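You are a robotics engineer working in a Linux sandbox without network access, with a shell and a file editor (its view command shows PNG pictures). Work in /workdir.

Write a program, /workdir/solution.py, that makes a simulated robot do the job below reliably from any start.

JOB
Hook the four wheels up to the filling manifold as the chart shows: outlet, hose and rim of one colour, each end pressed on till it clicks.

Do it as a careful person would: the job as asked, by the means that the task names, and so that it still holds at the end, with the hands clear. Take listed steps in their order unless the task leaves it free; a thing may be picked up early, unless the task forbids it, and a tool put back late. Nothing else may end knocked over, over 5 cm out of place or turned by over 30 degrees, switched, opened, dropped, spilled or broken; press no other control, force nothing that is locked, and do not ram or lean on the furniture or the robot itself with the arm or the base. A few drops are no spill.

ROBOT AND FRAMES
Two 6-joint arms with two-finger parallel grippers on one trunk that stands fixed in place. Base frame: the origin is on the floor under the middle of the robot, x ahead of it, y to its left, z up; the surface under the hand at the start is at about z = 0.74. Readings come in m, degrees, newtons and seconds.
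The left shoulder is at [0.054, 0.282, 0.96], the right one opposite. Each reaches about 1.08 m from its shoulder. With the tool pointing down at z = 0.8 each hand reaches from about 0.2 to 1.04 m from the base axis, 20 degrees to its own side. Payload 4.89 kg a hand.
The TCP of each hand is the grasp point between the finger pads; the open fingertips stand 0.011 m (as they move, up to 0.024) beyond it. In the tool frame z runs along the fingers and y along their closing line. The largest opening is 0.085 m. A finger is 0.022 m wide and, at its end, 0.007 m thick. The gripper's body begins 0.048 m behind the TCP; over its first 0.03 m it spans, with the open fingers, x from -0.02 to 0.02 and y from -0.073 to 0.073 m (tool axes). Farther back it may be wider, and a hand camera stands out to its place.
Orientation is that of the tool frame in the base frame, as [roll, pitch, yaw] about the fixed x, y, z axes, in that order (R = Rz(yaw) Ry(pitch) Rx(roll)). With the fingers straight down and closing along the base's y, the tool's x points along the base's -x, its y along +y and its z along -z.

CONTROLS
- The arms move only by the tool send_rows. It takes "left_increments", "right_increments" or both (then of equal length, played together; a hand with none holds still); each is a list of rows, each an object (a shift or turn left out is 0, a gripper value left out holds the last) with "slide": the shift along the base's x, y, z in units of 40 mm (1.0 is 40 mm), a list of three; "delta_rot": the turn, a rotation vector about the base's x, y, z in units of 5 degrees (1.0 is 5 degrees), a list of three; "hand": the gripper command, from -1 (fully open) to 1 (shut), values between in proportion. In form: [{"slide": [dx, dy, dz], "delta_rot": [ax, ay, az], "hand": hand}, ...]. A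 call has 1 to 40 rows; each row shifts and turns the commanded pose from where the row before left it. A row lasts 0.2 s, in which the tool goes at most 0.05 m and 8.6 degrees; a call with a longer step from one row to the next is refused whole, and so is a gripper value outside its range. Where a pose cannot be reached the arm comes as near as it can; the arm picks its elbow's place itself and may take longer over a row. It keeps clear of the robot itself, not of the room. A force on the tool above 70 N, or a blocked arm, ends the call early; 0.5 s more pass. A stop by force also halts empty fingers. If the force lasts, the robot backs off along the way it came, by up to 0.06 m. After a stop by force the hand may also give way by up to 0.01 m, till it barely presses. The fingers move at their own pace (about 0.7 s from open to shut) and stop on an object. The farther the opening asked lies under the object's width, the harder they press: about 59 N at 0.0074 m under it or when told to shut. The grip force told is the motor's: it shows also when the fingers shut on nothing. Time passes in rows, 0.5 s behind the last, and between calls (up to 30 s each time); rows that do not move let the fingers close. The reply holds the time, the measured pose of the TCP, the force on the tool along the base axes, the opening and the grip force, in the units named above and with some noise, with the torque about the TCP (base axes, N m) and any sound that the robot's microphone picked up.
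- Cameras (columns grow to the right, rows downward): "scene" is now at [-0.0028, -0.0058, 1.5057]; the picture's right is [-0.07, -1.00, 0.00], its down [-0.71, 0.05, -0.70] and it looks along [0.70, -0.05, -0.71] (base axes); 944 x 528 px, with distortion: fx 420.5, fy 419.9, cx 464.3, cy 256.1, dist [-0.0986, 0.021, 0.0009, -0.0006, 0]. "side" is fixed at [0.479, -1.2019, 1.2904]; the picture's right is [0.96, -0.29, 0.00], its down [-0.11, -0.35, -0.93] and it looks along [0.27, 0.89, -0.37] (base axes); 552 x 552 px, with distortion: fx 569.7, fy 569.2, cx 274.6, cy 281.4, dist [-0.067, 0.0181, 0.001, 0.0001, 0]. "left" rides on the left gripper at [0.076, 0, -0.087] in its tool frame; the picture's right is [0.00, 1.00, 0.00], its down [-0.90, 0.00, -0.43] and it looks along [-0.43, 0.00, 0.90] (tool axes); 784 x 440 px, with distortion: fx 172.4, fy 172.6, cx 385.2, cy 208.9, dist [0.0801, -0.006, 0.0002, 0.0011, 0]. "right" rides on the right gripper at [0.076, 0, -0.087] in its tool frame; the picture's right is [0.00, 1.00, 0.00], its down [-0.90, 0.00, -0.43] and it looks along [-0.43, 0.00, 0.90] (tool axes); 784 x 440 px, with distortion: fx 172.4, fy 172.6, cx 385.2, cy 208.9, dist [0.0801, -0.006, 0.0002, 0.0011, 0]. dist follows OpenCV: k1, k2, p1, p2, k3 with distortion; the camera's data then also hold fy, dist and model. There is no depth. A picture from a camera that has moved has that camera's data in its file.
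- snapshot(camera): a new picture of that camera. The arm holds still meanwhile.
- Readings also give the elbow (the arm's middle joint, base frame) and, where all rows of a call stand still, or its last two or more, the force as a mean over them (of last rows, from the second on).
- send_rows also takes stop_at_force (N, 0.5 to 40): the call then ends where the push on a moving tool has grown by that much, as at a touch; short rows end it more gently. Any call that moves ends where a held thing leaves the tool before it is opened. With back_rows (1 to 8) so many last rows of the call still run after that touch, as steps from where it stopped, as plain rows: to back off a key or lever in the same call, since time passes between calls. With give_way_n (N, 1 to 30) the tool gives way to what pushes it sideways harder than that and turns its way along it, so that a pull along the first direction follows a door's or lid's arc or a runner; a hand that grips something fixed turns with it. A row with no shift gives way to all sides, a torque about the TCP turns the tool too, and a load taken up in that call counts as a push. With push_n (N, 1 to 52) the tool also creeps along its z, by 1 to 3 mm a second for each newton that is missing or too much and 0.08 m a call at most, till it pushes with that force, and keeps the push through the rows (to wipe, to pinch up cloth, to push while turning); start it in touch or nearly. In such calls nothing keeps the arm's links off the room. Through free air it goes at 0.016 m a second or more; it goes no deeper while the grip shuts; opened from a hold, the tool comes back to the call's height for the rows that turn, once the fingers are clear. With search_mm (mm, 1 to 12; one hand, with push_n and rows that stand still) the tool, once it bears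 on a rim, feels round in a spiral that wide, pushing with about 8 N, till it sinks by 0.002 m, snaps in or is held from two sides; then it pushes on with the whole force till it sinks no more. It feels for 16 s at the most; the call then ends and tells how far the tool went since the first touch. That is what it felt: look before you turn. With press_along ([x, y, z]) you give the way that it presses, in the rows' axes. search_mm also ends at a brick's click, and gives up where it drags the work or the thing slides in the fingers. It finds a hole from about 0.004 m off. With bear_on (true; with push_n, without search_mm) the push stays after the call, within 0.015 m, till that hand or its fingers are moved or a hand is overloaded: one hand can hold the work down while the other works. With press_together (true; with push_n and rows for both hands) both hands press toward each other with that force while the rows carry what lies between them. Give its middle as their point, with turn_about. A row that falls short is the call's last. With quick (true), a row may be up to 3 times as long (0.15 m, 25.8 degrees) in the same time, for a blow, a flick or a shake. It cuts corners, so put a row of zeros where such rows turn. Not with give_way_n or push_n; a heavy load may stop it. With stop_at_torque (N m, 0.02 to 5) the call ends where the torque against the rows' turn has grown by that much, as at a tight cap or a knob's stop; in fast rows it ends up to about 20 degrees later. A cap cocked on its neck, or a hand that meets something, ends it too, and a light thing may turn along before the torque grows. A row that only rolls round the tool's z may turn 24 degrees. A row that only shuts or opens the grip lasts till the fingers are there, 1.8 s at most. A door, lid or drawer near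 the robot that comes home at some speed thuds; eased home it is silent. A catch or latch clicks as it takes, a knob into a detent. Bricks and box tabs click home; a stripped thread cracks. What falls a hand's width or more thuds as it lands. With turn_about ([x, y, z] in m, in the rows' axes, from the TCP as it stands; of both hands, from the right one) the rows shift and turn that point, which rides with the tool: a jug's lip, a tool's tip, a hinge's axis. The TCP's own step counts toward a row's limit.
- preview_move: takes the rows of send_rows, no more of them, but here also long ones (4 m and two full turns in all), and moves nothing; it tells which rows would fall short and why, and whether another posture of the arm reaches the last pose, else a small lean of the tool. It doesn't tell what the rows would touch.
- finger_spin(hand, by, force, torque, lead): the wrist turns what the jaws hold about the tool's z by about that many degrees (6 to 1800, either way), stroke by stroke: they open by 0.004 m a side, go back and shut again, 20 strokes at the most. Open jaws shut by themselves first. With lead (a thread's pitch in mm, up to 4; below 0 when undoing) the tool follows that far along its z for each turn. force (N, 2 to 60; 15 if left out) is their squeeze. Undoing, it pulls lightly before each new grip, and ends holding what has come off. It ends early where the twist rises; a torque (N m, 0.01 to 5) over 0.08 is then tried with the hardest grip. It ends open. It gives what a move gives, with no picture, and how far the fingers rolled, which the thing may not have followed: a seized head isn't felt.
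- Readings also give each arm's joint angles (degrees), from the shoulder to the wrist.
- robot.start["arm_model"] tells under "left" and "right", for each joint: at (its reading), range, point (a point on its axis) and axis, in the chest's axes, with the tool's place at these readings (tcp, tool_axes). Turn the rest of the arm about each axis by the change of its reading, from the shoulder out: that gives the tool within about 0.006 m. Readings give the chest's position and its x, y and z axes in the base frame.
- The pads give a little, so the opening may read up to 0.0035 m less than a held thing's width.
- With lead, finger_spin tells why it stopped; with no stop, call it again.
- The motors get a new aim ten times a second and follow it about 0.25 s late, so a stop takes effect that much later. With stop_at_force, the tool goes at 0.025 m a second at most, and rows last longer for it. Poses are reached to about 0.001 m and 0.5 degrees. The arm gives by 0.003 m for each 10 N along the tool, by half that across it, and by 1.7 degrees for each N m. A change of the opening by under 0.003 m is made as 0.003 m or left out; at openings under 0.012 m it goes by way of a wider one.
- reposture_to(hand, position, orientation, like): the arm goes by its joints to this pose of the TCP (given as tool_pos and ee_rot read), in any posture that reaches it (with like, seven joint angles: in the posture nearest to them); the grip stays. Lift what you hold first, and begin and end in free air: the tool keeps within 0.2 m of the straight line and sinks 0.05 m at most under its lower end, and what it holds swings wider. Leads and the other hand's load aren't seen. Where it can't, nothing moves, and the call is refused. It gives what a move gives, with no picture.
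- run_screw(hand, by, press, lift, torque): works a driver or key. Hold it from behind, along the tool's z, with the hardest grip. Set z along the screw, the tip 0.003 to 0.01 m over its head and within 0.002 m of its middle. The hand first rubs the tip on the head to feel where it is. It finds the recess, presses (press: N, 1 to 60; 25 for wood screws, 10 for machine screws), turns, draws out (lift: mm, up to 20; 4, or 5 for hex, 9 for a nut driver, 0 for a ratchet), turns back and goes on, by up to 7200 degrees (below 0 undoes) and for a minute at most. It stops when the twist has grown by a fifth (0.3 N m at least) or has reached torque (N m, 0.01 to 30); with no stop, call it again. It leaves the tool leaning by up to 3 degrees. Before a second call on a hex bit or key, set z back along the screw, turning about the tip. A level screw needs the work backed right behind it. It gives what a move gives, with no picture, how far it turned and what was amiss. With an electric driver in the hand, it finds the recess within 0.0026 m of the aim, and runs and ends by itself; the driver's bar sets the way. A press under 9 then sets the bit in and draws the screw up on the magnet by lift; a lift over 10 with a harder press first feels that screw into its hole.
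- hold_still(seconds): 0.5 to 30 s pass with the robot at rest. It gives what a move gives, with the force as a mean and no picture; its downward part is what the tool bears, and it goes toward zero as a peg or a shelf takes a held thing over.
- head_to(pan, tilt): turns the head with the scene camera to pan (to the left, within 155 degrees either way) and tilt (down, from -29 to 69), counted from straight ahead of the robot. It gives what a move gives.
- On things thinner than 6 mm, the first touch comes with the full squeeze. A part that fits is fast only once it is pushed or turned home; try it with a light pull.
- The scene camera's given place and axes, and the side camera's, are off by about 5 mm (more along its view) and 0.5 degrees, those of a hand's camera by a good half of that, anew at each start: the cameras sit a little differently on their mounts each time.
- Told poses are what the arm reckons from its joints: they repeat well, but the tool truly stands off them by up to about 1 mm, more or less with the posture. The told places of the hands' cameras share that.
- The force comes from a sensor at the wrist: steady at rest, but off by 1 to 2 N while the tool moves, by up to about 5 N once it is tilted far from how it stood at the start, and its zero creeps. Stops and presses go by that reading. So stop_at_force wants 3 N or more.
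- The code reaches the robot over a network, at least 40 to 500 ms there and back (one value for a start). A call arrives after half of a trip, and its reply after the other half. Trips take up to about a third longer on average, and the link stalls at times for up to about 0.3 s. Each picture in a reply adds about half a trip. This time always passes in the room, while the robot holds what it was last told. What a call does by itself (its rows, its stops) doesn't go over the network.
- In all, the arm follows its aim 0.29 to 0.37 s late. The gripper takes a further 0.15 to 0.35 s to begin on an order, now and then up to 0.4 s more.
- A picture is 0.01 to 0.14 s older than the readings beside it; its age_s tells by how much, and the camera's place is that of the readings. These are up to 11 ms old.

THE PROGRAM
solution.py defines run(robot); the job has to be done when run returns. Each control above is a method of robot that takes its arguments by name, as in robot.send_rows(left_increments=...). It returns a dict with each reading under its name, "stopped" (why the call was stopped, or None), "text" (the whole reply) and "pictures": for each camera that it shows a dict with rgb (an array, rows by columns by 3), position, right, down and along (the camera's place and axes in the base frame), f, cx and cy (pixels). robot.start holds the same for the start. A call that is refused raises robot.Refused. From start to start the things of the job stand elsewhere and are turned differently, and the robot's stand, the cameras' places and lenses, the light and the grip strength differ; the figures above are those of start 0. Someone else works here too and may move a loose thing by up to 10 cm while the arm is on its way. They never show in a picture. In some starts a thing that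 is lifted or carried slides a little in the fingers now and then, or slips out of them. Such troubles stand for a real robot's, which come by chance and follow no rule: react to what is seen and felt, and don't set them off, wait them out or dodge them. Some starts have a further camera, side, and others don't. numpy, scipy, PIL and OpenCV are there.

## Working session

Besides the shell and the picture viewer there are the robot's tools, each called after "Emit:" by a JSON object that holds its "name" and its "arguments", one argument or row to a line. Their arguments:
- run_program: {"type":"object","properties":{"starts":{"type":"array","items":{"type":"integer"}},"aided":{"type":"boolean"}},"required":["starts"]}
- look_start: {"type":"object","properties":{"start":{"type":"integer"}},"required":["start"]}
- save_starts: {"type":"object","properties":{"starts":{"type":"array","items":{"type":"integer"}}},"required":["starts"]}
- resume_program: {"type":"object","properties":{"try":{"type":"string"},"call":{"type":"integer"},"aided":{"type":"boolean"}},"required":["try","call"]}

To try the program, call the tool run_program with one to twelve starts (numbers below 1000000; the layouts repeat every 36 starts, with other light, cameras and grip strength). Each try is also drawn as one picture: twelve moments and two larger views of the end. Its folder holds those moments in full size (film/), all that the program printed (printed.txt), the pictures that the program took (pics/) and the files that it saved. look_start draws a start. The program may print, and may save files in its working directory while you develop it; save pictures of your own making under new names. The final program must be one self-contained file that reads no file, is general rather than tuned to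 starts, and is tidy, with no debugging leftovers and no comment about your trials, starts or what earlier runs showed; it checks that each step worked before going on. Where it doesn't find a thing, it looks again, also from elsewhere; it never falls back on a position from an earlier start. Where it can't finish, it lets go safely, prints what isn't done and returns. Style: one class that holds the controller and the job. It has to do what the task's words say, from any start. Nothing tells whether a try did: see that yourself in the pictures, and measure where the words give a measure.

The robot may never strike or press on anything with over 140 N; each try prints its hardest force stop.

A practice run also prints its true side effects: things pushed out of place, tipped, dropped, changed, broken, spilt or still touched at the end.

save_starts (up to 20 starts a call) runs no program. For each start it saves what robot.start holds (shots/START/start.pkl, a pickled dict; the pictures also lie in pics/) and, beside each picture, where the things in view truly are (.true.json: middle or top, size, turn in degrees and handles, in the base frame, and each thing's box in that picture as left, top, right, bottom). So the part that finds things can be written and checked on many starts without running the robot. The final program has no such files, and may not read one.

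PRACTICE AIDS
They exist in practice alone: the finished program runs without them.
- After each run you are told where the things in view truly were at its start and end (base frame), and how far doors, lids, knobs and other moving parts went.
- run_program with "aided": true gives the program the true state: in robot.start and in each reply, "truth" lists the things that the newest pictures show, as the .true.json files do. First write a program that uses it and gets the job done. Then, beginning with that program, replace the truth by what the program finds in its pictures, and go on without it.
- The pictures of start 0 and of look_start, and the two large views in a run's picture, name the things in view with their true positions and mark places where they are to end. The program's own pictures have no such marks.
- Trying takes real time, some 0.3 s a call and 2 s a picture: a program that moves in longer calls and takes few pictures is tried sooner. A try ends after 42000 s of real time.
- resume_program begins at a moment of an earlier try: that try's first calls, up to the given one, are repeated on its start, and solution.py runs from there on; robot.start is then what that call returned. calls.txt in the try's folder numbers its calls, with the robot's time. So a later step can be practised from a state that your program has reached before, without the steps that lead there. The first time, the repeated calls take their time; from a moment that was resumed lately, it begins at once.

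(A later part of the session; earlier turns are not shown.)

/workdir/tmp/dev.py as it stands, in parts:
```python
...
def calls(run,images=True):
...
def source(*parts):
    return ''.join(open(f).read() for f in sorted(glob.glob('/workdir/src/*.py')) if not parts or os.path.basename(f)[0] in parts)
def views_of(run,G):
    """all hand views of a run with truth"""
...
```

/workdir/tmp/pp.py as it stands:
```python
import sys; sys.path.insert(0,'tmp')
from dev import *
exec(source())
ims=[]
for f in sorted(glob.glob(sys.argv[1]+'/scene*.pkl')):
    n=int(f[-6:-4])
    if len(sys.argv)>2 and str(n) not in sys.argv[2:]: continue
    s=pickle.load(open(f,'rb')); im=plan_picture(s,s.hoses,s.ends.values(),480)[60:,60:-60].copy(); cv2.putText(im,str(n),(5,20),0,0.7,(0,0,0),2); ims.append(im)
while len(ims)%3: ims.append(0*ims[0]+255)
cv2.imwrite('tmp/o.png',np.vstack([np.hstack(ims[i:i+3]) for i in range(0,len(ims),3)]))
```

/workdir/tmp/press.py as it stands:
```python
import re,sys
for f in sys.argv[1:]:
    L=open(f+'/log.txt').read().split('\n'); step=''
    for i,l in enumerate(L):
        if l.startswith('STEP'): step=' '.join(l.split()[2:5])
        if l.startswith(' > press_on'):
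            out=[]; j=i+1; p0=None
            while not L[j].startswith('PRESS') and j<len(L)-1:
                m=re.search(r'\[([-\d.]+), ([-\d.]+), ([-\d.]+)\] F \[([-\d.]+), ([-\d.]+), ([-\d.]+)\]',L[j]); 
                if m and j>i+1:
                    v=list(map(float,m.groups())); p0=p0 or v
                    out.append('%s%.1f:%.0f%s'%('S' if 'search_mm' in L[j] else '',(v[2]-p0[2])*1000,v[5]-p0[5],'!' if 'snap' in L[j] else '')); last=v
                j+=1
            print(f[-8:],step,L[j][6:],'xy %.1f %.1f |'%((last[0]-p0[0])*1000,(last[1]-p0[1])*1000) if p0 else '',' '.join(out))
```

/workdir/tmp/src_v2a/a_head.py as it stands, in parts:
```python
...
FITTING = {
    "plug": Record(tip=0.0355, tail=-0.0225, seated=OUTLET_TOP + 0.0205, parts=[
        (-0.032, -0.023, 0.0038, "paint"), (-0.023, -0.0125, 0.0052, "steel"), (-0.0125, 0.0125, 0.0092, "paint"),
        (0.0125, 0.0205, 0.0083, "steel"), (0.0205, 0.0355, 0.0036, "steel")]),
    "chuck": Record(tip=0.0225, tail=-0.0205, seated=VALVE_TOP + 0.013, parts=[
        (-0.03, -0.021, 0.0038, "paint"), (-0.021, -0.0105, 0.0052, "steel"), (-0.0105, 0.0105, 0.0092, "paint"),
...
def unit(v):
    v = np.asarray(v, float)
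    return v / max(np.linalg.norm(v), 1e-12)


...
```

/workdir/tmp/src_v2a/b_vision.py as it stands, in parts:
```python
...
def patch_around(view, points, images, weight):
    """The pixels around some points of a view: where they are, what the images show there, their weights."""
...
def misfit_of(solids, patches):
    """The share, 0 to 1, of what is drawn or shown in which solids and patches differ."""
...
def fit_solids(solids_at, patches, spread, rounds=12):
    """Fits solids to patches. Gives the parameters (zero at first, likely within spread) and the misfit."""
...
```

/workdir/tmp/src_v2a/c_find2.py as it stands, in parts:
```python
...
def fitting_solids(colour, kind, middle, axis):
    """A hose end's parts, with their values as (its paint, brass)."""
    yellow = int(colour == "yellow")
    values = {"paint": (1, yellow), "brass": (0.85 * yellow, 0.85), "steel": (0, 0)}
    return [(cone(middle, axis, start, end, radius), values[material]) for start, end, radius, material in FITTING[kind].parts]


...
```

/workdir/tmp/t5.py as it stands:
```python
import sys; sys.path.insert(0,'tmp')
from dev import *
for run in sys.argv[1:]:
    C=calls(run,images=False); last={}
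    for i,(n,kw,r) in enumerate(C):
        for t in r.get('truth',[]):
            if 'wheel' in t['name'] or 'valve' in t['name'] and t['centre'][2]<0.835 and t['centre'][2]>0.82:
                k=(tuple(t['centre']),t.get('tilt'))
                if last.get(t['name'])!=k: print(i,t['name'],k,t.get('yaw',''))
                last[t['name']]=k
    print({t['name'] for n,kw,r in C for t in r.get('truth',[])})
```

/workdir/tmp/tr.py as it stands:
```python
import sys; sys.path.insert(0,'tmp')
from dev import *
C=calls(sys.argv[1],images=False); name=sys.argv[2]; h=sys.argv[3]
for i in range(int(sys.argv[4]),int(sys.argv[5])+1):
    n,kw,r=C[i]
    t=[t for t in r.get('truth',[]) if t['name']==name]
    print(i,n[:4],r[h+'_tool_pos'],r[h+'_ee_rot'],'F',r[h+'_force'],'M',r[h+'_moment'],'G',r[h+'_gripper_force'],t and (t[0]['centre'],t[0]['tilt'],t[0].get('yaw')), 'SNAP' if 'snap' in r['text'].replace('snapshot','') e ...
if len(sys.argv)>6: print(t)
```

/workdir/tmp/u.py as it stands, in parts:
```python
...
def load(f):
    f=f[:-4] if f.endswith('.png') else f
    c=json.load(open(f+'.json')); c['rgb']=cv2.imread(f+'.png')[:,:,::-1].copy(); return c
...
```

```bash
cd /workdir && python tmp/press.py runs/012_start* | cut -c1-230
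```

```text
2_start0 left yellow plug True xy 2.3 0.0 | 0.0:0 0.0:-0 -7.9:-3 S-13.3:-1 -13.4:7 -13.6:13 -14.3:17 -17.4:17 -18.8:21! -18.5:-3 -18.5:-1
2_start0 left yellow chuck True xy -9.1 0.4 | 0.0:0 0.1:0 -4.0:-0 S-6.8:5 -7.0:10 -7.0:16 -7.7:21 -8.0:24 -12.6:22! -12.3:1 -12.3:0 -12.3:2
2_start0 right blue chuck False xy -1.8 5.5 | 0.0:0 0.2:-0 -4.7:1 S-7.5:10 -7.6:15 -7.7:21 -7.7:24 -9.8:26 -9.9:32 -10.0:35 -10.4:40 -16.5:35 -22.2:30 -22.0:4 -21.9:1 -21.9:1 26.1:-8
2_start0 right blue plug True xy 1.1 -2.9 | 0.0:0 0.1:-0 -6.8:1 S-12.4:2 -12.4:8 -12.5:14 -13.5:18 -13.7:23 -15.2:26 -15.3:31 -15.4:37 -19.0:36! -18.7:-0 -18.6:-2 -18.6:1
2_start0 left red plug True xy 1.0 0.6 | 0.0:0 0.1:0 -7.1:-0 S-12.5:0 -12.5:6 -12.6:13 -12.9:19 -13.5:23 -16.8:22 -18.1:25! -18.0:-0 -17.9:-0 -18.0:-0
2_start1 right blue plug True xy 1.4 0.9 | 0.0:0 0.2:0 -9.2:-3 S-14.2:3 -14.3:11 -14.5:18 -14.7:21 -15.2:29 -18.4:28! -18.3:0 -18.3:0 -18.3:-1
2_start1 right blue chuck True xy -0.7 -1.4 | 0.0:0 0.0:0 -6.2:-0 -6.1:5 -6.3:11 -7.7:12 -8.3:16 -8.9:21 -13.3:19! -13.1:-0 -13.1:-0 -13.1:0
2_start1 right yellow plug True xy -2.2 -2.2 | 0.0:0 0.1:0 -11.6:-4 S-15.5:7 -15.6:13 -15.6:19 -18.0:20 -18.1:24 -19.8:26! -19.5:3 -19.4:-1 -19.4:1
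2_start1 right yellow chuck True xy -4.8 -7.5 | 0.0:0 0.2:0 -5.1:1 S-6.8:8 -6.9:13 -7.1:18 -7.6:22 -8.9:26 -9.4:28 -9.7:34 -13.6:32! -13.4:6 -13.3:2 -13.3:1
2_start1 right green chuck True xy -1.1 0.7 | 0.0:0 0.0:0 -6.5:1 -6.6:8 -7.3:13 -8.0:18 -10.4:17 -11.5:23 -12.8:28! -12.2:-6 -12.7:2
2_start1 right green plug True xy 0.0 0.1 | 0.0:0 0.0:-0 -9.3:1 S-10.2:1 -10.3:6 -10.5:11 -13.8:9 -13.9:14 -14.9:18 -15.0:24 -17.0:26 -17.1:31 -20.7:30! -20.2:-0 -20.2:3
_start17 left blue plug False xy 1.6 3.0 | 0.0:0 0.1:-0 -8.3:-1 S-12.5:6 -13.4:10 -14.1:16 -14.3:21 -15.7:25 -15.8:31 -15.9:38 -16.1:43 -16.9:48 -19.4:48 -28.1:37 -27.6:-4 -27.6:2 -27.6:2 -27.6:-0 -27.6:-1
_start17 left blue plug False xy 0.4 1.4 | 0.0:0 0.1:-0 -12.2:-1 -12.3:1 -12.6:8 -13.9:12 -17.2:12 -17.3:17 -18.3:22 -19.2:26 -19.4:30 -19.9:36 -20.0:43 -20.2:48 -20.3:54 -20.4:57 -19.9:-1 -19.8:1 -19.8:2 -19.9:1 -19.8:0
_start17 left yellow plug True xy 1.6 0.9 | 0.0:0 0.1:-0 -7.9:-0 S-12.9:0 -13.0:7 -13.2:14 -13.9:19 -14.9:22 -15.1:28 -18.5:27! -18.3:-2 -18.3:0
_start17 left yellow chuck True xy -4.2 6.3 | 0.0:0 0.0:-0 -3.6:-0 S-6.0:7 -6.1:12 -6.2:17 -7.4:20 -8.2:25 -8.7:30 -13.1:29! -12.4:-0 -12.3:-0
_start17 right green chuck True xy -3.6 0.8 | 0.0:0 0.1:0 -5.2:1 S-6.4:1 -6.5:8 -6.6:14 -7.4:19 -8.3:24 -8.7:27 -8.8:33 -13.0:30! -12.9:-2 -12.9:0 -13.0:0
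2_start2 right yellow plug True xy -2.1 1.8 | 0.0:0 0.0:0 -7.6:-1 S-8.5:1 -8.5:7 -8.9:12 -12.2:10 -12.7:15 -13.1:20 -13.8:25 -14.5:29 -14.7:35 -18.9:32! -18.5:1 -18.4:-0
2_start2 left yellow chuck True xy -3.1 2.4 | 0.0:0 0.1:0 -4.5:-0 S-6.3:-1 -6.3:5 -6.4:11 -6.5:14 -6.8:18 -7.9:22 -9.0:26 -9.1:31 -13.2:28! -13.0:4 -13.0:1 -13.0:0
2_start2 right blue plug True xy -0.5 0.7 | 0.0:0 0.1:-0 -4.4:-0 S-12.7:-1 -12.7:4 -13.8:8 -14.7:14 -15.7:20 -18.0:20 -20.3:22! -19.9:-5 -19.9:0 -19.9:3
2_start2 right blue chuck False xy -2.5 3.6 | 0.0:0 0.2:-0 -1.3:2 S-6.6:-1 -6.6:4 -6.7:10 -7.1:16 -7.5:21 -8.6:25 -8.8:30 -10.0:34 -11.7:34 -14.8:34 -19.1:31 -18.3:3 -18.4:-2 -18.4:-0 25.6:-0
2_start2 right blue chuck True xy -4.3 -0.3 | 0.0:0 0.2:-0 -5.9:1 -5.9:7 -6.1:13 -7.2:17 -7.5:22 -8.7:25 -8.8:31 -13.3:28! -12.3:-5 -13.0:-2 -13.0:2
2_start2 right green chuck True xy -4.8 0.8 | 0.0:0 -0.1:-0 -4.5:1 S-6.9:0 -7.0:8 -7.3:13 -8.2:17 -11.1:17 -12.7:22! -11.9:-6 -12.6:2
2_start2 right green plug True xy -2.4 1.0 | 0.0:0 0.0:0 -8.0:-2 S-13.4:-1 -13.5:5 -13.8:11 -14.0:16 -14.8:19 -16.2:24 -16.4:28 -19.6:28! -19.3:3 -19.2:1 -19.2:-1 -19.1:0
2_start2 left red plug True xy -1.0 0.9 | 0.0:0 0.1:0 -8.3:-4 S-13.5:-1 -13.6:6 -13.7:11 -14.1:16 -16.8:16 -18.6:20! -18.5:0 -18.5:1
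2_start2 right red chuck True xy -0.6 -0.3 | 0.0:0 -0.1:0 -6.3:1 -6.4:5 -6.7:9 -7.0:12 -7.9:15 -8.6:19 -10.8:21 -13.6:21! -13.4:4 -13.1:3
```

```bash
cd /workdir && python - <<'E'
import sys; sys.path.insert(0,'tmp')
from dev import *
C=calls('runs/012_start17',images=False)
print(C[35][2]['text'])
print([k for k in C[35][2]])
E
cat tmp/dev.py | head -40
```

```text
time_s: 82.8
left_tool_pos: [0.8063, 0.0442, 0.8399]
left_ee_rot: [179.2, 49.8, 71.0]
left_force: [-0.2, 0.4, 31.6]
left_mean force: [-0.13, 0.5, 31.73]
left_moment: [-0.58, 0.12, 0.02]
left_gripper_width: 0.0181
left_gripper_force: 47.0
left_joint angles: [4.6, 58.6, 0.0, 55.4, 98.8, 41.9, -110.8]
left_elbow: [0.4207, 0.3841, 1.1811]
right_tool_pos: [0.5189, -0.6598, 1.0211]
right_ee_rot: [179.9, 0.1, -179.8]
right_force: [0.2, -0.1, 0.2]
right_mean force: [0.27, -0.24, 0.1]
right_moment: [0.02, 0.03, 0.0]
right_gripper_width: 0.0851
right_gripper_force: 0.2
right_joint angles: [-42.6, 3.8, 0.0, 104.2, 108.0, 89.9, -42.7]
right_elbow: [0.0848, -0.434, 1.384]
left joints allow a turn about the tool's z of: [60.0, -280.0]
chest position: [-0.0006, -0.0, 0.9599]
chest axes: [[1.0, 0.0, 0.0008], [0.0, 1.0, 0.0], [-0.0008, 0.0, 1.0]]
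head pan, tilt: [5.0, 44.3]
['stopped', 'text', 'time_s', 'left_tool_pos', 'left_ee_rot', 'left_force', 'left_mean force', 'left_moment', 'left_gripper_width', 'left_gripper_force', 'left_joint angles', 'left_elbow', 'right_tool_pos', 'right_ee_rot', 'right_force', 'right_mean force', 'right_moment', 'right_gripper_width', 'right_gripper_force', 'right_joint angles', 'right_elbow', "left joints allow a turn about the tool's z of", 'chest position', 'chest axes', 'head pan, tilt', 'truth', 'pictures']
import pickle,glob,cv2,os,sys,time,numpy as np
np.set_printoptions(precision=4,suppress=True,linewidth=200)
def calls(run,images=True):
    out=[]; f=open(f'{run}/calls.pkl','rb')
    while True:
        try: out.append(pickle.load(f))
        except EOFError: break
    files=sorted(x for x in glob.glob(f'{run}/pics/*.png') if not os.path.basename(x).startswith('000'))
    k=0
    for name,kw,r in out:
        for cam,p in (r.get('pictures') or {}).items():
            if name=='start': fn=f'{run}/pics/000_{cam}.png'
            else: fn=files[k]; k+=1; assert cam in fn
            p['file']=fn
            if images and os.path.exists(fn): p['rgb']=cv2.imread(fn)[:,:,::-1].copy()
    return out
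def shots(run):
    """list of (camera, picture, last readings, truth)"""
    res=[]; last=None
    for i,(name,kw,r) in enumerate(calls(run)):
        if name!='snapshot' and 'refused' not in r: last=r
        for cam,p in (r.get('pictures') or {}).items():
            p['call']=i; res.append((cam,p,last,{t['name']:t for t in r.get('truth',[])}))
    return res
def source(*parts):
    return ''.join(open(f).read() for f in sorted(glob.glob('/workdir/src/*.py')) if not parts or os.path.basename(f)[0] in parts)
def views_of(run,G):
    """all hand views of a run with truth"""
    S=shots(run); H=[s for s in S if s[0] in ('left','right')]; C={}
    for h in ('left','right'):
        own=[s for s in H if s[0]==h]; p,r=own[0][1],own[0][2]
        C[h]=(G['camera_mount']([s[1] for s in own[:4] if s[2][h+'_gripper_width']>0.084]),G['tool_rotation'](p).T@(p['position']-r[h+'_tool_pos']))
    V=[]
    for h,p,r,T in H:
        v=G['make_view'](p,*C[h],r[h+'_gripper_width']); v.truth=T; v.hand=h; v.rgb=p['rgb']; v.call=p['call']; v.opening=r[h+'_gripper_width']; V.append(v)
    return V
def scene_of(V,G):
    R=G['Record']; W={c:G['find_wheel'](V,c) for c in G['PAINT']}; m=G['find_manifold'](V,W)
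    s=R(wheels=W,manifold=m,on=set(),sockets={},ends={},hoses={})
    for c in W: s.sockets[c,'plug']=m.outlets[c]; s.sockets[c,'chuck']=G['find_valve'](V,c,W[c])
```

```bash
cd /workdir && cat > tmp/mt.py <<'E'
import sys,re; sys.path.insert(0,'tmp')
from dev import *
from scipy.spatial.transform import Rotation as Rot
for run in sys.argv[1:]:
    C=calls(run,images=False); L=open(run+'/log.txt').read().split('\n')
    for i,l in enumerate(L):
        if l.startswith('STEP') and 'None' not in l: w=l.split(); h,c,k=w[2:5]
        if l.startswith('LINED') and 'None' not in l:
            v=[np.array(x.split(),float) for x in re.findall(r'\[([^\]]*)\]',l)]; mid,ax=v[2],v[3]
        if l.startswith(' > press_on'):
            j=i+1; ids=[]
            while not L[j].startswith('PRESS'):
                m=re.match(r'   #(\d+)',L[j]); j+=1
                if m: ids.append(int(m.group(1)))
            r0=C[ids[2]][2]; F0=np.array(r0[h+'_mean force']); M0=np.array(r0[h+'_moment']); R0=Rot.from_euler('xyz',r0[h+'_ee_rot'],degrees=True)
            name=c+(' hose plug' if k=='plug' else ' valve chuck'); out=[]
            y=R0.as_matrix()[:,1]; a=np.cross([0,0,-1],y)
            for n in ids[3:]:
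                r=C[n][2]; F=np.array(r.get(h+'_mean force',r[h+'_force']))-F0; M=np.array(r[h+'_moment'])-M0
                R=Rot.from_euler('xyz',r[h+'_ee_rot'],degrees=True); tip=R.apply(mid+ax*(0.028 if k=='plug' else 0.015))
                Mt=M-np.cross(tip,F); t=[t for t in r['truth'] if t['name']==name]; d=(R*R0.inv()).as_rotvec(degrees=True)
                if F[2]>15 or n==ids[3]: out.append('%.0f:%s(%.0f,%.0f|%.0f,%.0f)'%(F[2],t[0]['tilt'] if t else '?',100*Mt@y,100*Mt@a,d@y,d@a))
            print(run[-2:],c[0]+k[0],L[j][6],' '.join(out[:1]+out[1:][::-1][:8][::2][::-1]))
E
python tmp/mt.py runs/012_start*
```

```text
t0 yp T -3:1(1,-11|-0,0) 17:2(-18,-18|-3,-1) 21:2(-8,-8|-3,-1)
t0 yc T -0:1(-13,4|-0,0) 21:2(-15,-7|-3,1) 23:2(-21,-3|-3,1)
t0 bc F 1:5(-6,9|-0,-1) 23:9(5,9|-2,-1) 31:9(-1,10|-2,-2) 40:9(2,10|-2,-2) 32:9(-2,10|-2,-2)
t0 bp T 1:3(16,-12|-0,0) 23:2(-9,-2|-5,-1) 31:2(-10,4|-5,-1) 36:2(16,9|-5,-2)
t0 rp T -0:0(-5,-3|0,0) 22:2(-11,5|-2,1) 25:2(2,-2|-2,1)
t1 bp T -3:0(-1,5|-0,0) 21:4(-11,1|-4,-0) 28:3(18,3|-4,-0)
t1 bc T -0:3(-5,1|-0,-0) 16:3(-7,0|-1,-1) 20:3(-9,6|-1,-1)
t1 yp T -4:1(-7,1|0,-0) 21:3(-0,-9|-1,2) 26:3(1,-15|-1,2)
t1 yc T 1:5(6,-2|-0,1) 22:6(-4,-5|-1,2) 28:6(-3,-5|-1,2) 32:5(-6,-7|-2,2)
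t1 gc T 1:0(-3,1|-1,-0) 20:0(2,3|-1,-1) 27:0(8,4|-1,-1)
t1 gp T 1:1(-4,1|-0,0) 18:1(-6,-0|-1,-1) 27:0(-0,1|-2,-0) 32:0(6,3|-2,-0)
17 bp F -1:1(-21,3|-1,0) 25:4(-1,-13|-4,0) 38:5(-1,-4|-5,1) 48:5(6,-2|-5,1) 38:2(10,-10|-5,1)
17 bp F -1:3(4,0|-0,-0) 26:1(0,2|-1,0) 36:2(3,-5|-2,0) 48:2(3,-6|-2,1) 58:2(8,-8|-2,1)
17 yp T -0:1(-10,9|-1,0) 22:2(11,6|-3,-0) 27:2(12,12|-3,-0)
17 yc T -0:1(-15,-5|0,-0) 17:3(-9,0|-1,1) 25:2(-8,-1|-2,1) 32:2(2,-8|-2,1)
17 gc T 1:0(-6,-4|-1,-0) 19:1(-16,-2|-2,-1) 27:1(-13,-7|-2,-1) 30:1(1,3|-2,-1)
t2 yp T -1:1(-10,-4|-0,-0) 20:2(6,-4|-1,-2) 29:2(11,-0|-1,-2) 32:2(0,17|-1,-2)
t2 yc T -0:2(-0,-1|-1,-0) 18:2(-10,-0|-3,2) 26:2(-9,-4|-3,2) 29:2(-2,-9|-3,2)
t2 bp T 0:4(-5,1|0,-1) 20:1(7,1|-4,-1) 22:1(-4,5|-4,-1)
t2 bc F 2:14(2,9|-0,-0) 21:11(-2,3|-4,-1) 30:11(4,3|-4,-1) 35:14(11,-2|-4,-1) 32:18(8,2|-4,-1)
t2 bc T 1:5(1,-2|-0,-0) 17:5(-5,-4|-0,-0) 25:5(-8,0|-1,-1) 31:5(3,-5|-1,-1)
t2 gc T 1:4(-11,0|0,1) 18:4(-13,-1|0,0) 22:3(-15,-1|-0,0)
t2 gp T -3:0(-3,-0|0,0) 16:3(-6,1|-3,0) 23:4(-6,1|-4,0) 28:3(18,5|-4,0)
t2 rp T -4:2(8,-7|0,-0) 15:2(5,-12|-2,2) 20:2(12,-15|-2,2)
t2 rc T 1:0(-5,3|-1,-0) 19:1(-6,5|-2,0) 22:1(2,2|-2,0)
```

```bash
cd /workdir && python tmp/pp.py runs/012_start0 5 6 7 13 14 15 && python -c "
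import cv2;print(cv2.imread('tmp/o.png').shape)"; python tmp/tr.py runs/012_start0 'blue valve chuck' right 155 166 | cut -d'G' -f2; python tmp/tr.py runs/012_start0 'blue-rimmed wheel' right 155 170 | cut -d'G' -f2 | uniq
```

```text
(792, 1656, 3)
 59.1 ([0.913, -0.09, 0.881], 10, -87.0) 
 58.4 ([0.892, -0.096, 0.906], 11, -90.0) 
 59.1 ([0.941, -0.095, 0.821], 11, -87.0) 
 58.4 ([0.918, -0.103, 0.846], 13, -90.0) Traceback (most recent call last):
  File "/workdir/tmp/tr.py", line 7, in <module>
    print(i,n[:4],r[h+'_tool_pos'],r[h+'_ee_rot'],'F',r[h+'_force'],'M',r[h+'_moment'],'G',r[h+'_gripper_force'],t and (t[0]['centre'],t[0]['tilt'],t[0].get('yaw')), 'SNAP' if 'snap' in r['text'].replace('snapshot','') else '')
                  ~^^^^^^^^^^^^^^^
KeyError: 'right_tool_pos'
Traceback (most recent call last):
  File "/workdir/tmp/tr.py", line 7, in <module>
    print(i,n[:4],r[h+'_tool_pos'],r[h+'_ee_rot'],'F',r[h+'_force'],'M',r[h+'_moment'],'G',r[h+'_gripper_force'],t and (t[0]['centre'],t[0]['tilt'],t[0].get('yaw')), 'SNAP' if 'snap' in r['text'].replace('snapshot','') else '')
                  ~^^^^^^^^^^^^^^^
KeyError: 'right_tool_pos'
```

View /workdir/tmp/o.png

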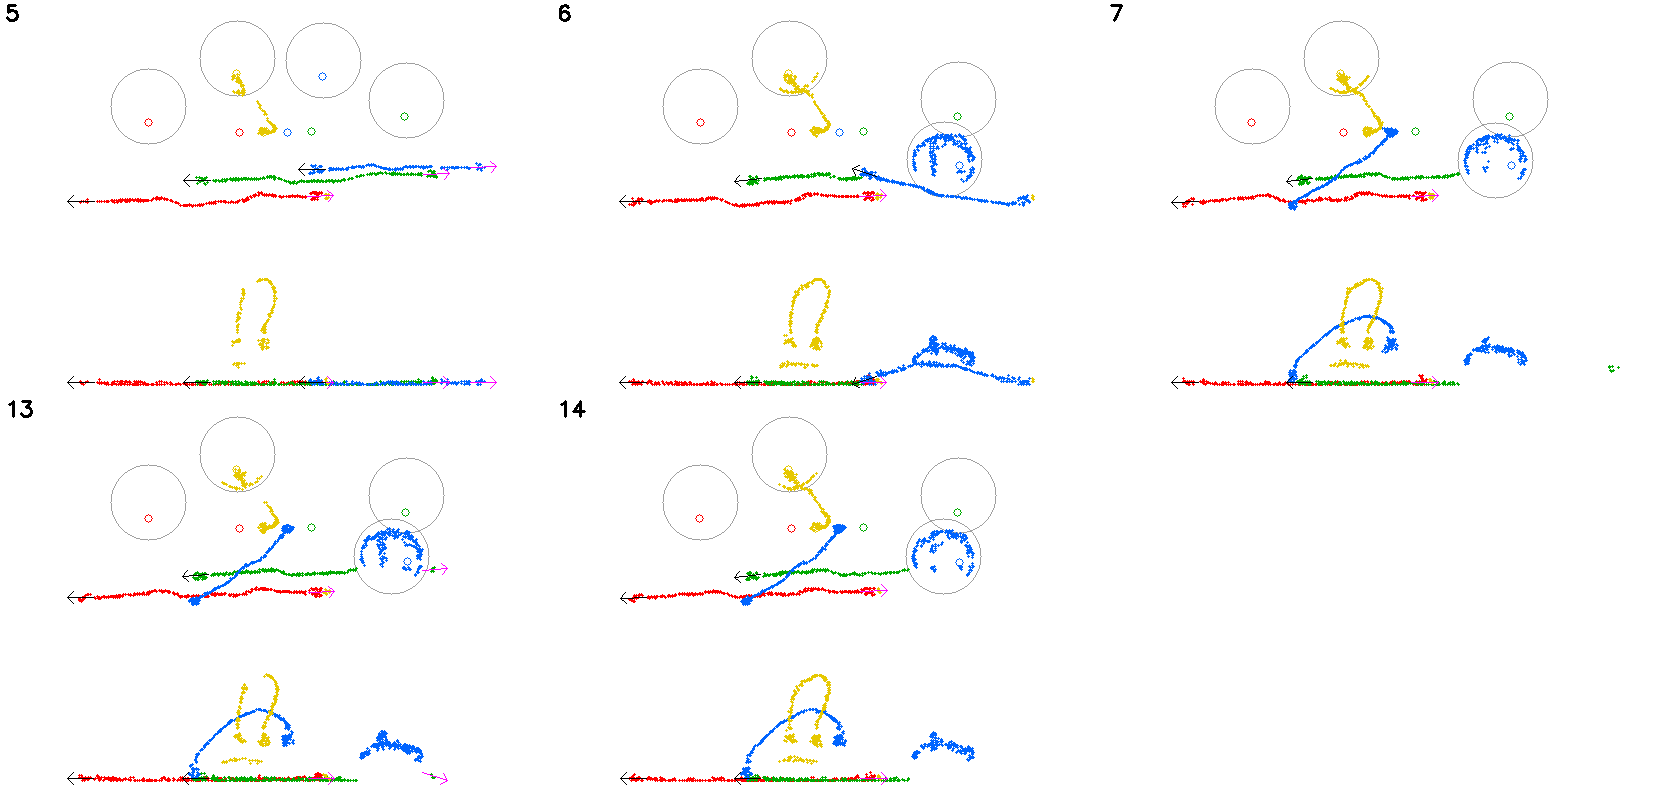

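```bash
cd /workdir && cat > tmp/se.py <<'E'
import sys,re,numpy as np
rows=[]
for run in sys.argv[1:]:
    seen=set()
    for l in open(run+'/log.txt'):
        if l.startswith('    end') and '([' in l:
            v=[np.array(x.replace(',',' ').split(),float) for x in re.findall(r'\[([^\]]*)\]',l)]; tilt=int(re.search(r'\], (\d+)\)',l).group(1))
            w=l.split(); key=(w[1],w[2],tuple(v[3]))
            e=(v[2]-v[3])*1000; et=np.degrees(np.arccos(min(abs(v[1][2]),1)))-tilt
            rows.append((tilt,*e,et))
            if key not in seen and (tilt<85 or np.abs(e).max()>4): print(run[-2:],w[1],w[2],'tilt',tilt,'err',e.round(0),'dtilt %.0f'%et,re.search(r' m([\d.]+)',l).group(1))
            seen.add(key)
rows=np.array(rows); f=rows[:,0]>=88
print('flat',f.sum(),rows[f,1:].mean(0).round(1),rows[f,1:].std(0).round(1)); print('tilted',(~f).sum(),np.median(rows[~f,1:],0).round(1),rows[~f,1:].std(0).round(1))
E
python tmp/se.py runs/012_start*
```

```text
t0 yellow chuck tilt 40 err [1. 1. 1.] dtilt 1 0.15
t0 blue plug tilt 73 err [ 0. -2.  1.] dtilt -2 0.19
t0 green chuck tilt 90 err [0. 1. 6.] dtilt -19 0.20
t1 blue chuck tilt 37 err [0. 1. 1.] dtilt -0 0.26
t1 yellow chuck tilt 37 err [-2. -4. -6.] dtilt 3 0.30
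t1 yellow chuck tilt 79 err [0. 0. 1.] dtilt -1 0.08
t1 yellow chuck tilt 79 err [1. 0. 1.] dtilt -1 0.08
t1 yellow chuck tilt 76 err [0. 0. 1.] dtilt 0 0.08
t1 yellow chuck tilt 80 err [0. 1. 1.] dtilt -1 0.10
17 blue plug tilt 3 err [1. 0. 3.] dtilt -3 0.26
17 yellow chuck tilt 79 err [ 0. -1. -3.] dtilt 11 0.10
17 blue chuck tilt 25 err [ 62. 217.  74.] dtilt -25 0.40
17 yellow chuck tilt 85 err [1. 7. 4.] dtilt -33 0.26
17 yellow chuck tilt 79 err [0. 0. 0.] dtilt 1 0.07
17 blue plug tilt 6 err [0. 0. 1.] dtilt 2 0.33
17 blue chuck tilt 79 err [0. 0. 1.] dtilt -2 0.31
17 blue plug tilt 8 err [-1.  1.  1.] dtilt 0 0.45
17 blue chuck tilt 85 err [2. 0. 4.] dtilt -11 0.27
17 blue plug tilt 7 err [ 0. -1. -2.] dtilt 19 0.41
17 blue plug tilt 7 err [ 0. -3. -2.] dtilt 39 0.41
t2 yellow chuck tilt 84 err [ 0.  0. -1.] dtilt 6 0.15
t2 yellow chuck tilt 45 err [ 1. -1.  1.] dtilt -0 0.13
t2 blue chuck tilt 78 err [ 1. -1.  2.] dtilt -2 0.20
t2 blue chuck tilt 58 err [ 0. -1.  2.] dtilt -1 0.18
t2 green plug tilt 90 err [  6. -13.   7.] dtilt -24 0.34
t2 red plug tilt 84 err [ 1. -1. -1.] dtilt 6 0.16
t2 red plug tilt 24 err [1. 0. 1.] dtilt 0 0.18
flat 220 [-0.  -0.2  0.1 -0.3] [0.8 1.1 0.8 2.4]
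tilted 53 [0.  0.  0.  2.1] [18.8 65.8 19.  11.3]
```

```bash
cd /workdir && cat > tmp/held.py <<'E'
import sys,re; sys.path.insert(0,'tmp')
from dev import *
def held_cases(run):
    L=open(run+'/log.txt').read().split('\n'); out=[]; snap=None
    for i,l in enumerate(L):
        m=re.match(r'   #(\d+) snap (left|right)',l)
        if m: snap=int(m.group(1))
        if l.startswith('STEP') and 'None' not in l: w=l.split(); h,c,k=w[2:5]
        if l.startswith('LINED'):
            v=[np.array(x.split(),float) for x in re.findall(r'\[([^\]]*)\]',l)]
            out.append(dict(run=run,call=snap,hand=h,colour=c,kind=k,middle=v[0],axis=v[1],none='None' in l))
    return out
if __name__=='__main__':
    ims=[]
    for run in sys.argv[1:]:
        C=calls(run,images=False)
        for c in held_cases(run):
            r=C[c['call']][2]; p=r['pictures'][c['hand']]; im=cv2.imread(p['file'])
            t=[t for t in r['truth'] if t['name']==c['colour']+(' hose plug' if c['kind']=='plug' else ' valve chuck')]
            crop=cv2.resize(im[180:290,350:420],None,fx=3,fy=3,interpolation=cv2.INTER_CUBIC)
            cv2.putText(crop,'%s t%s %s'%(run[-2:],t[0]['tilt'] if t else '?','NONE' if c['none'] else ''),(2,14),0,0.5,(255,0,255),1); ims.append(crop)
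    ims=ims[:24]; ims+=[ims[0]*0]*(-len(ims)%8)
    cv2.imwrite('tmp/o.png',np.vstack([np.hstack(ims[i:i+8]) for i in range(0,len(ims),8)]))
E
python tmp/held.py runs/012_start2 runs/012_start17 runs/012_start0
```

```text
(no output)
```

View /workdir/tmp/o.png

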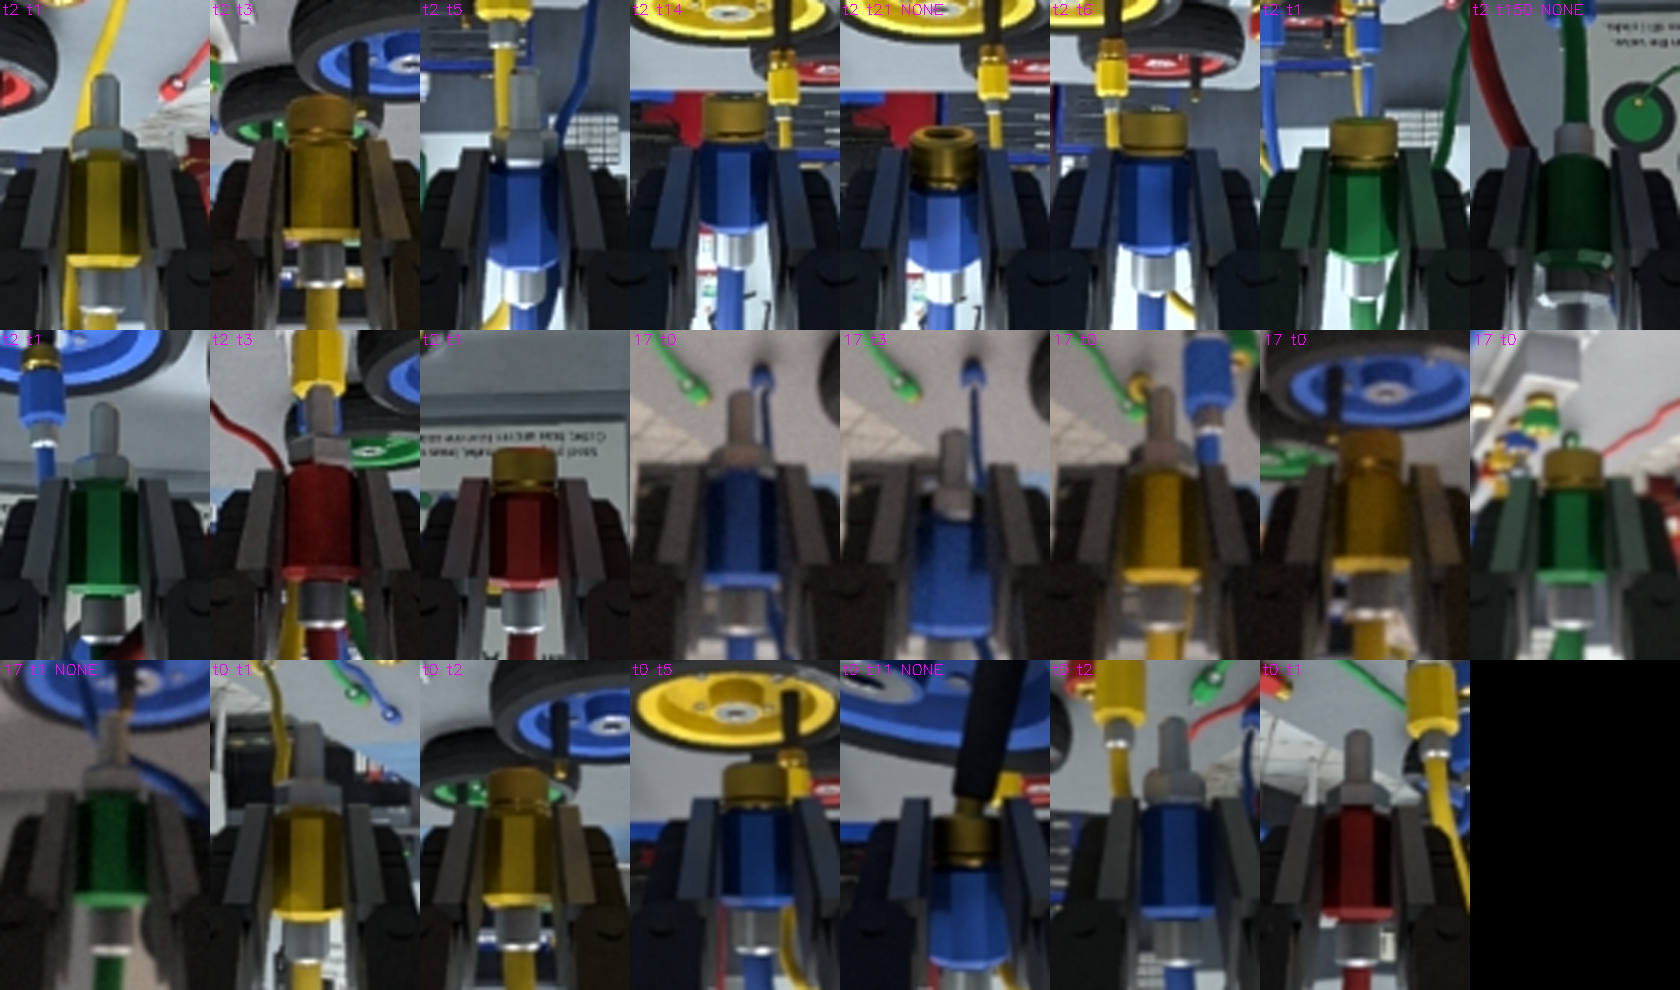

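```bash
cd /workdir && python tmp/t5.py runs/012_start2 | grep 'blue-rim' | head -12; for s in 0 1; do grep -A4 '> look_closely' runs/012_start$s/log.txt | grep -B4 '^CLOSE None' | cut -c1-150 | head -12; done; awk '/^STEP 3 /,/^FAILED/' runs/012_start0/log.txt | cut -c1-200 | head; grep '^    plan' runs/012_start1/log.txt | sed -n 9,16p | cut -c1-200
```

```text
1 blue-rimmed wheel ((0.932, -0.146, 0.779), 0) -90.0
191 blue-rimmed wheel ((0.93, -0.144, 0.779), 0) -87.0
202 blue-rimmed wheel ((0.93, -0.145, 0.78), 1) -87.0
203 blue-rimmed wheel ((0.929, -0.145, 0.779), 0) -88.0
205 blue-rimmed wheel ((0.908, -0.141, 0.779), 0) -89.0
257 blue-rimmed wheel ((0.905, -0.141, 0.779), 0) -90.0
{'blue-rimmed wheel', 'blue filling hose', 'blue hose plug', 'blue valve chuck', 'yellow hose plug', 'yellow-rimmed wheel', 'red filling hose', 'red valve chuck', 'red-rimmed wheel', 'green filling hose', 'green hose plug', 'red hose plug', 'yellow valve chuck', 'yellow filling hose', 'green valve chuck', 'green-rimmed wheel'}
 > look_closely
CLOSE None None ([0.722, -0.076, 0.749], 90)
--
   #25 snap left
   #26 l t60 5  [0.7183, 0.436, 0.8369] F [1.0, 2.9, 0.9] w 0.0853  
--
 > look_closely
CLOSE None None ([0.678, -0.185, 0.761], 40)
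   #108 snap right
   #109 r t250 5  [0.6578, 0.3021, 0.8366] F [0.3, -2.2, -0.3] w 0.0853  
--
 > look_closely
CLOSE None None ([0.697, -0.301, 0.752], 79)
--
 > withdraw
   #170 l t444 2 {'stop_at_force': 5} [0.5196, 0.6591, 1.0204] F [0.2, -0.6, -0.4] w 0.0853  
--
 > look_closely
CLOSE None None ([0.697, -0.301, 0.752], 79)
--
STEP 3 left yellow chuck cost 0.6 | grasp c0.0 slant 45 open 0.036 az 53 at [ 0.68 -0.18  0.76] | seat az -90 c0.0 | hang False land [0.8  0.03]
 > put_on
 > look_closely
CLOSE None None ([0.678, -0.185, 0.761], 40)
FAILED
    plan 1.2s yellow plug right yellow plug cost 4.6 | grasp c0.1 slant 45 open 0.036 az -83 at [0.7  0.32 0.75] | seat az -70 c0.0 | hang True land [ 0.71 -0.28]
    plan 1.5s yellow shift left yellow hose cost 5.1 | grasp c0.7 slant 90 open 0.036 az -81 at [0.7  0.27 0.74] beyond 0.06 | hang False to [ 0.72 -0.16  0.78] az 90
    plan 0.4s yellow plug right yellow plug cost 4.6 | grasp c0.1 slant 45 open 0.036 az -83 at [0.7  0.32 0.75] | seat az -70 c0.0 | hang True land [ 0.71 -0.28]
    plan 0.0s yellow chuck None
    plan 1.7s yellow shift right yellow hose cost 2.0 | grasp c0.2 slant 90 open 0.036 az 60 at [ 0.76 -0.28  0.8 ] beyond 0.06 | hang False to [ 0.72 -0.26  0.79] az 66
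    plan 0.7s yellow chuck left yellow chuck cost 1.9 | grasp c0.6 slant 55 open 0.036 az 58 at [ 0.7  -0.3   0.75] | seat az -90 c0.0 | hang False land [ 0.8  -0.07]
    plan 0.8s yellow chuck left yellow chuck cost 2.6 | grasp c0.6 slant 55 open 0.036 az 58 at [ 0.7  -0.3   0.75] | seat az -80 c0.0 | hang False land [ 0.8  -0.07]
    plan 1.5s yellow shift right yellow hose cost 2.1 | grasp c0.1 slant 90 open 0.036 az 52 at [ 0.72 -0.26  0.76] beyond 0.06 | hang False to [ 0.72 -0.26  0.79] az 66
```

```bash
cd /workdir && cat > tmp/t7.py <<'E'
import sys,re; sys.path.insert(0,'tmp')
from dev import *
from held import held_cases
G={}; exec(source('a','b','c','d','e'),G); globals().update(G)
cases=[]
for run in sys.argv[1:]:
    V={v.call:v for v in views_of(run,G)}
    for c in held_cases(run):
        v=V[c['call']]; t=v.truth.get(c['colour']+(' hose plug' if c['kind']=='plug' else ' valve chuck'))
        if t: cases.append((c,v,t))
for c,v,t in cases: del v.rgb
pickle.dump([(c,vars(v),t) for c,v,t in cases],open('tmp/heldcases.pkl','wb'))
E
python tmp/t7.py runs/012_start*; cat > tmp/t8.py <<'E'
import sys,re; sys.path.insert(0,'tmp')
from dev import *
G={}; exec(source('a','b','c','d','e'),G); globals().update(G)
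cases=pickle.load(open('tmp/heldcases.pkl','rb'))
def hp(view,colour,kind,held,gain,sp):
    position, rotation = view.tool
    inward = np.cross((0, 1, 0), held.axis)
    def solids(slide,pivot=0,deep=0):
        return fitting_solids(colour, kind, position + rotation @ (held.middle+slide*held.axis+deep*inward), rotation @ unit(held.axis+pivot*inward))
    patch = patch_around(view, np.vstack([p for s in (-0.008,0.008) for p, _ in solids(s)]),[np.minimum(gain*view.paint[c],1) for c in (colour,'yellow')], view.open)
    if colour != "yellow": patch.ground[:, 1] = patch.shown[:, 1]
    s0=min(np.arange(-0.012,0.0121,0.002),key=lambda s:misfit_of(solids(s),[patch]))
    x, m = fit_solids(lambda x:solids(s0+x[0],x[1],x[2]), [patch], (0.003,sp,0.0003))
    return s0+x[0],np.degrees(x[1]),m
E=[]
for c,v,t in cases:
    v=Record(**v); held=Record(middle=c['middle'],axis=unit(c['axis'])); p,R=v.tool; F=FITTING[c['kind']]
    ctr=(np.array(t['centre'])-p)@R-held.middle-held.axis*(F.tip+F.tail)/2
    out=[hp(v,c['colour'],c['kind'],held,g,sp) for g,sp in ((1,1e-4),(2.5,1e-4),(2.5,0.3))]
    print(c['run'][-2:],c['colour'][0]+c['kind'][0],'true slide %5.1f in %4.1f tilt %3d |'%(ctr@held.axis*1000,ctr@np.cross((0,1,0),held.axis)*1000,t['tilt']),' | '.join('%5.1f %3.0f m%.2f'%(s*1000-ctr@held.axis*1000,a,m) for s,a,m in out))
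E
python tmp/t8.py
```

```text
t0 yp true slide   1.4 in -0.5 tilt   1 |  -1.5  -0 m0.37 |  -1.5  -0 m0.37 |  -2.2  -7 m0.36
t0 yc true slide   2.6 in -4.1 tilt   2 |  -2.2   0 m0.36 |  -2.0   0 m0.34 |  -1.9   3 m0.34
t0 bc true slide   0.5 in  0.2 tilt   5 |  -1.2   0 m0.46 |  -1.1  -0 m0.39 |  -1.2  -0 m0.39
t0 bc true slide -10.7 in -0.8 tilt  11 |  -1.2   0 m0.52 |  -1.4   0 m0.48 |  -0.7   7 m0.49
t0 bp true slide   0.5 in -1.9 tilt   2 |  -1.1   0 m0.40 |  -1.1  -0 m0.33 |  -1.1  -2 m0.32
t0 rp true slide   1.6 in -1.0 tilt   1 |  -1.9   0 m0.49 |  -1.9  -0 m0.49 |  -1.7  -3 m0.49
t1 bp true slide   0.5 in -0.0 tilt   1 |  -0.7   0 m0.54 |  -0.6  -0 m0.45 |  -0.6  -2 m0.45
t1 bc true slide   1.1 in -1.7 tilt   2 |  -1.1  -0 m0.40 |  -1.1  -0 m0.34 |  -1.4  -5 m0.32
t1 yp true slide  -0.1 in -0.4 tilt   1 |  -0.1  -0 m0.37 |  -0.1  -0 m0.28 |  -0.1  -2 m0.28
t1 yc true slide   1.9 in -1.8 tilt   4 |   0.1  -0 m0.32 |   0.1  -0 m0.34 |  -0.0  -2 m0.34
t1 gc true slide   0.3 in -0.2 tilt   1 |  -0.9  -0 m0.52 |  -0.9  -0 m0.47 |  -1.0  -4 m0.46
t1 gp true slide  -0.4 in  0.1 tilt   0 |   0.2  -0 m0.51 |   0.2  -0 m0.46 |  -0.1  -4 m0.45
17 bp true slide   0.5 in -1.0 tilt   0 |  -1.5  -0 m0.51 |  -1.9  -0 m0.48 |  -2.3  -5 m0.48
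17 bp true slide -10.2 in -2.4 tilt   3 |  -1.0  -0 m0.34 |  -0.8  -0 m0.36 |  -2.5 -20 m0.33
17 yp true slide   0.8 in -1.1 tilt   0 |  -1.5  -0 m0.31 |  -1.6  -0 m0.31 |  -2.2  -7 m0.30
17 yc true slide   0.9 in -0.6 tilt   0 |  -1.0   0 m0.33 |  -1.0   0 m0.31 |  -1.0   0 m0.31
17 gc true slide   0.1 in -0.3 tilt   0 |  -0.7  -0 m0.57 |  -0.8  -0 m0.54 |  -1.0  -5 m0.53
17 gp true slide   0.3 in  0.4 tilt   1 |  -1.5   0 m0.66 |  -0.7   0 m0.51 |  -0.8   2 m0.50
t2 yp true slide  -0.5 in  0.2 tilt   1 |  -1.1  -0 m0.58 |  -1.1  -0 m0.57 |  -1.6 -12 m0.55
t2 yc true slide   2.1 in -1.3 tilt   3 |  -0.5   0 m0.30 |  -0.1   0 m0.35 |  -0.1   2 m0.35
t2 bp true slide  -0.4 in  0.3 tilt   5 |   0.3   0 m0.36 |  -0.0  -0 m0.43 |  -0.0  -0 m0.43
t2 bc true slide   5.4 in -2.8 tilt  14 |  -0.8  -0 m0.45 |  -1.0  -0 m0.40 |  -1.0  -0 m0.40
t2 bc true slide  -8.3 in -2.5 tilt  21 |  -0.2  -0 m0.37 |  -1.5  -0 m0.36 |  -1.4  -6 m0.35
t2 bc true slide   0.3 in -2.2 tilt   6 |  -0.4   0 m0.34 |  -0.5   0 m0.32 |  -0.2   1 m0.33
t2 gc true slide  -0.5 in  0.1 tilt   1 |   0.5  -0 m0.46 |   0.4  -0 m0.37 |   0.2  -4 m0.36
t2 gp true slide -13.2 in  5.9 tilt 150 |  26.8   0 m0.92 |  13.4   0 m0.80 |  13.6   3 m0.80
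t2 gp true slide   0.1 in -0.5 tilt   1 |  -0.4   0 m0.61 |  -0.1   0 m0.59 |   1.4  17 m0.57
t2 rp true slide   0.7 in  0.4 tilt   3 |  -0.3  -0 m0.42 |  -0.1  -0 m0.37 |  -0.5  -4 m0.36
t2 rc true slide  -0.0 in -0.2 tilt   1 |  -0.3   0 m0.52 |   0.0   0 m0.42 |  -0.8  -7 m0.42
```

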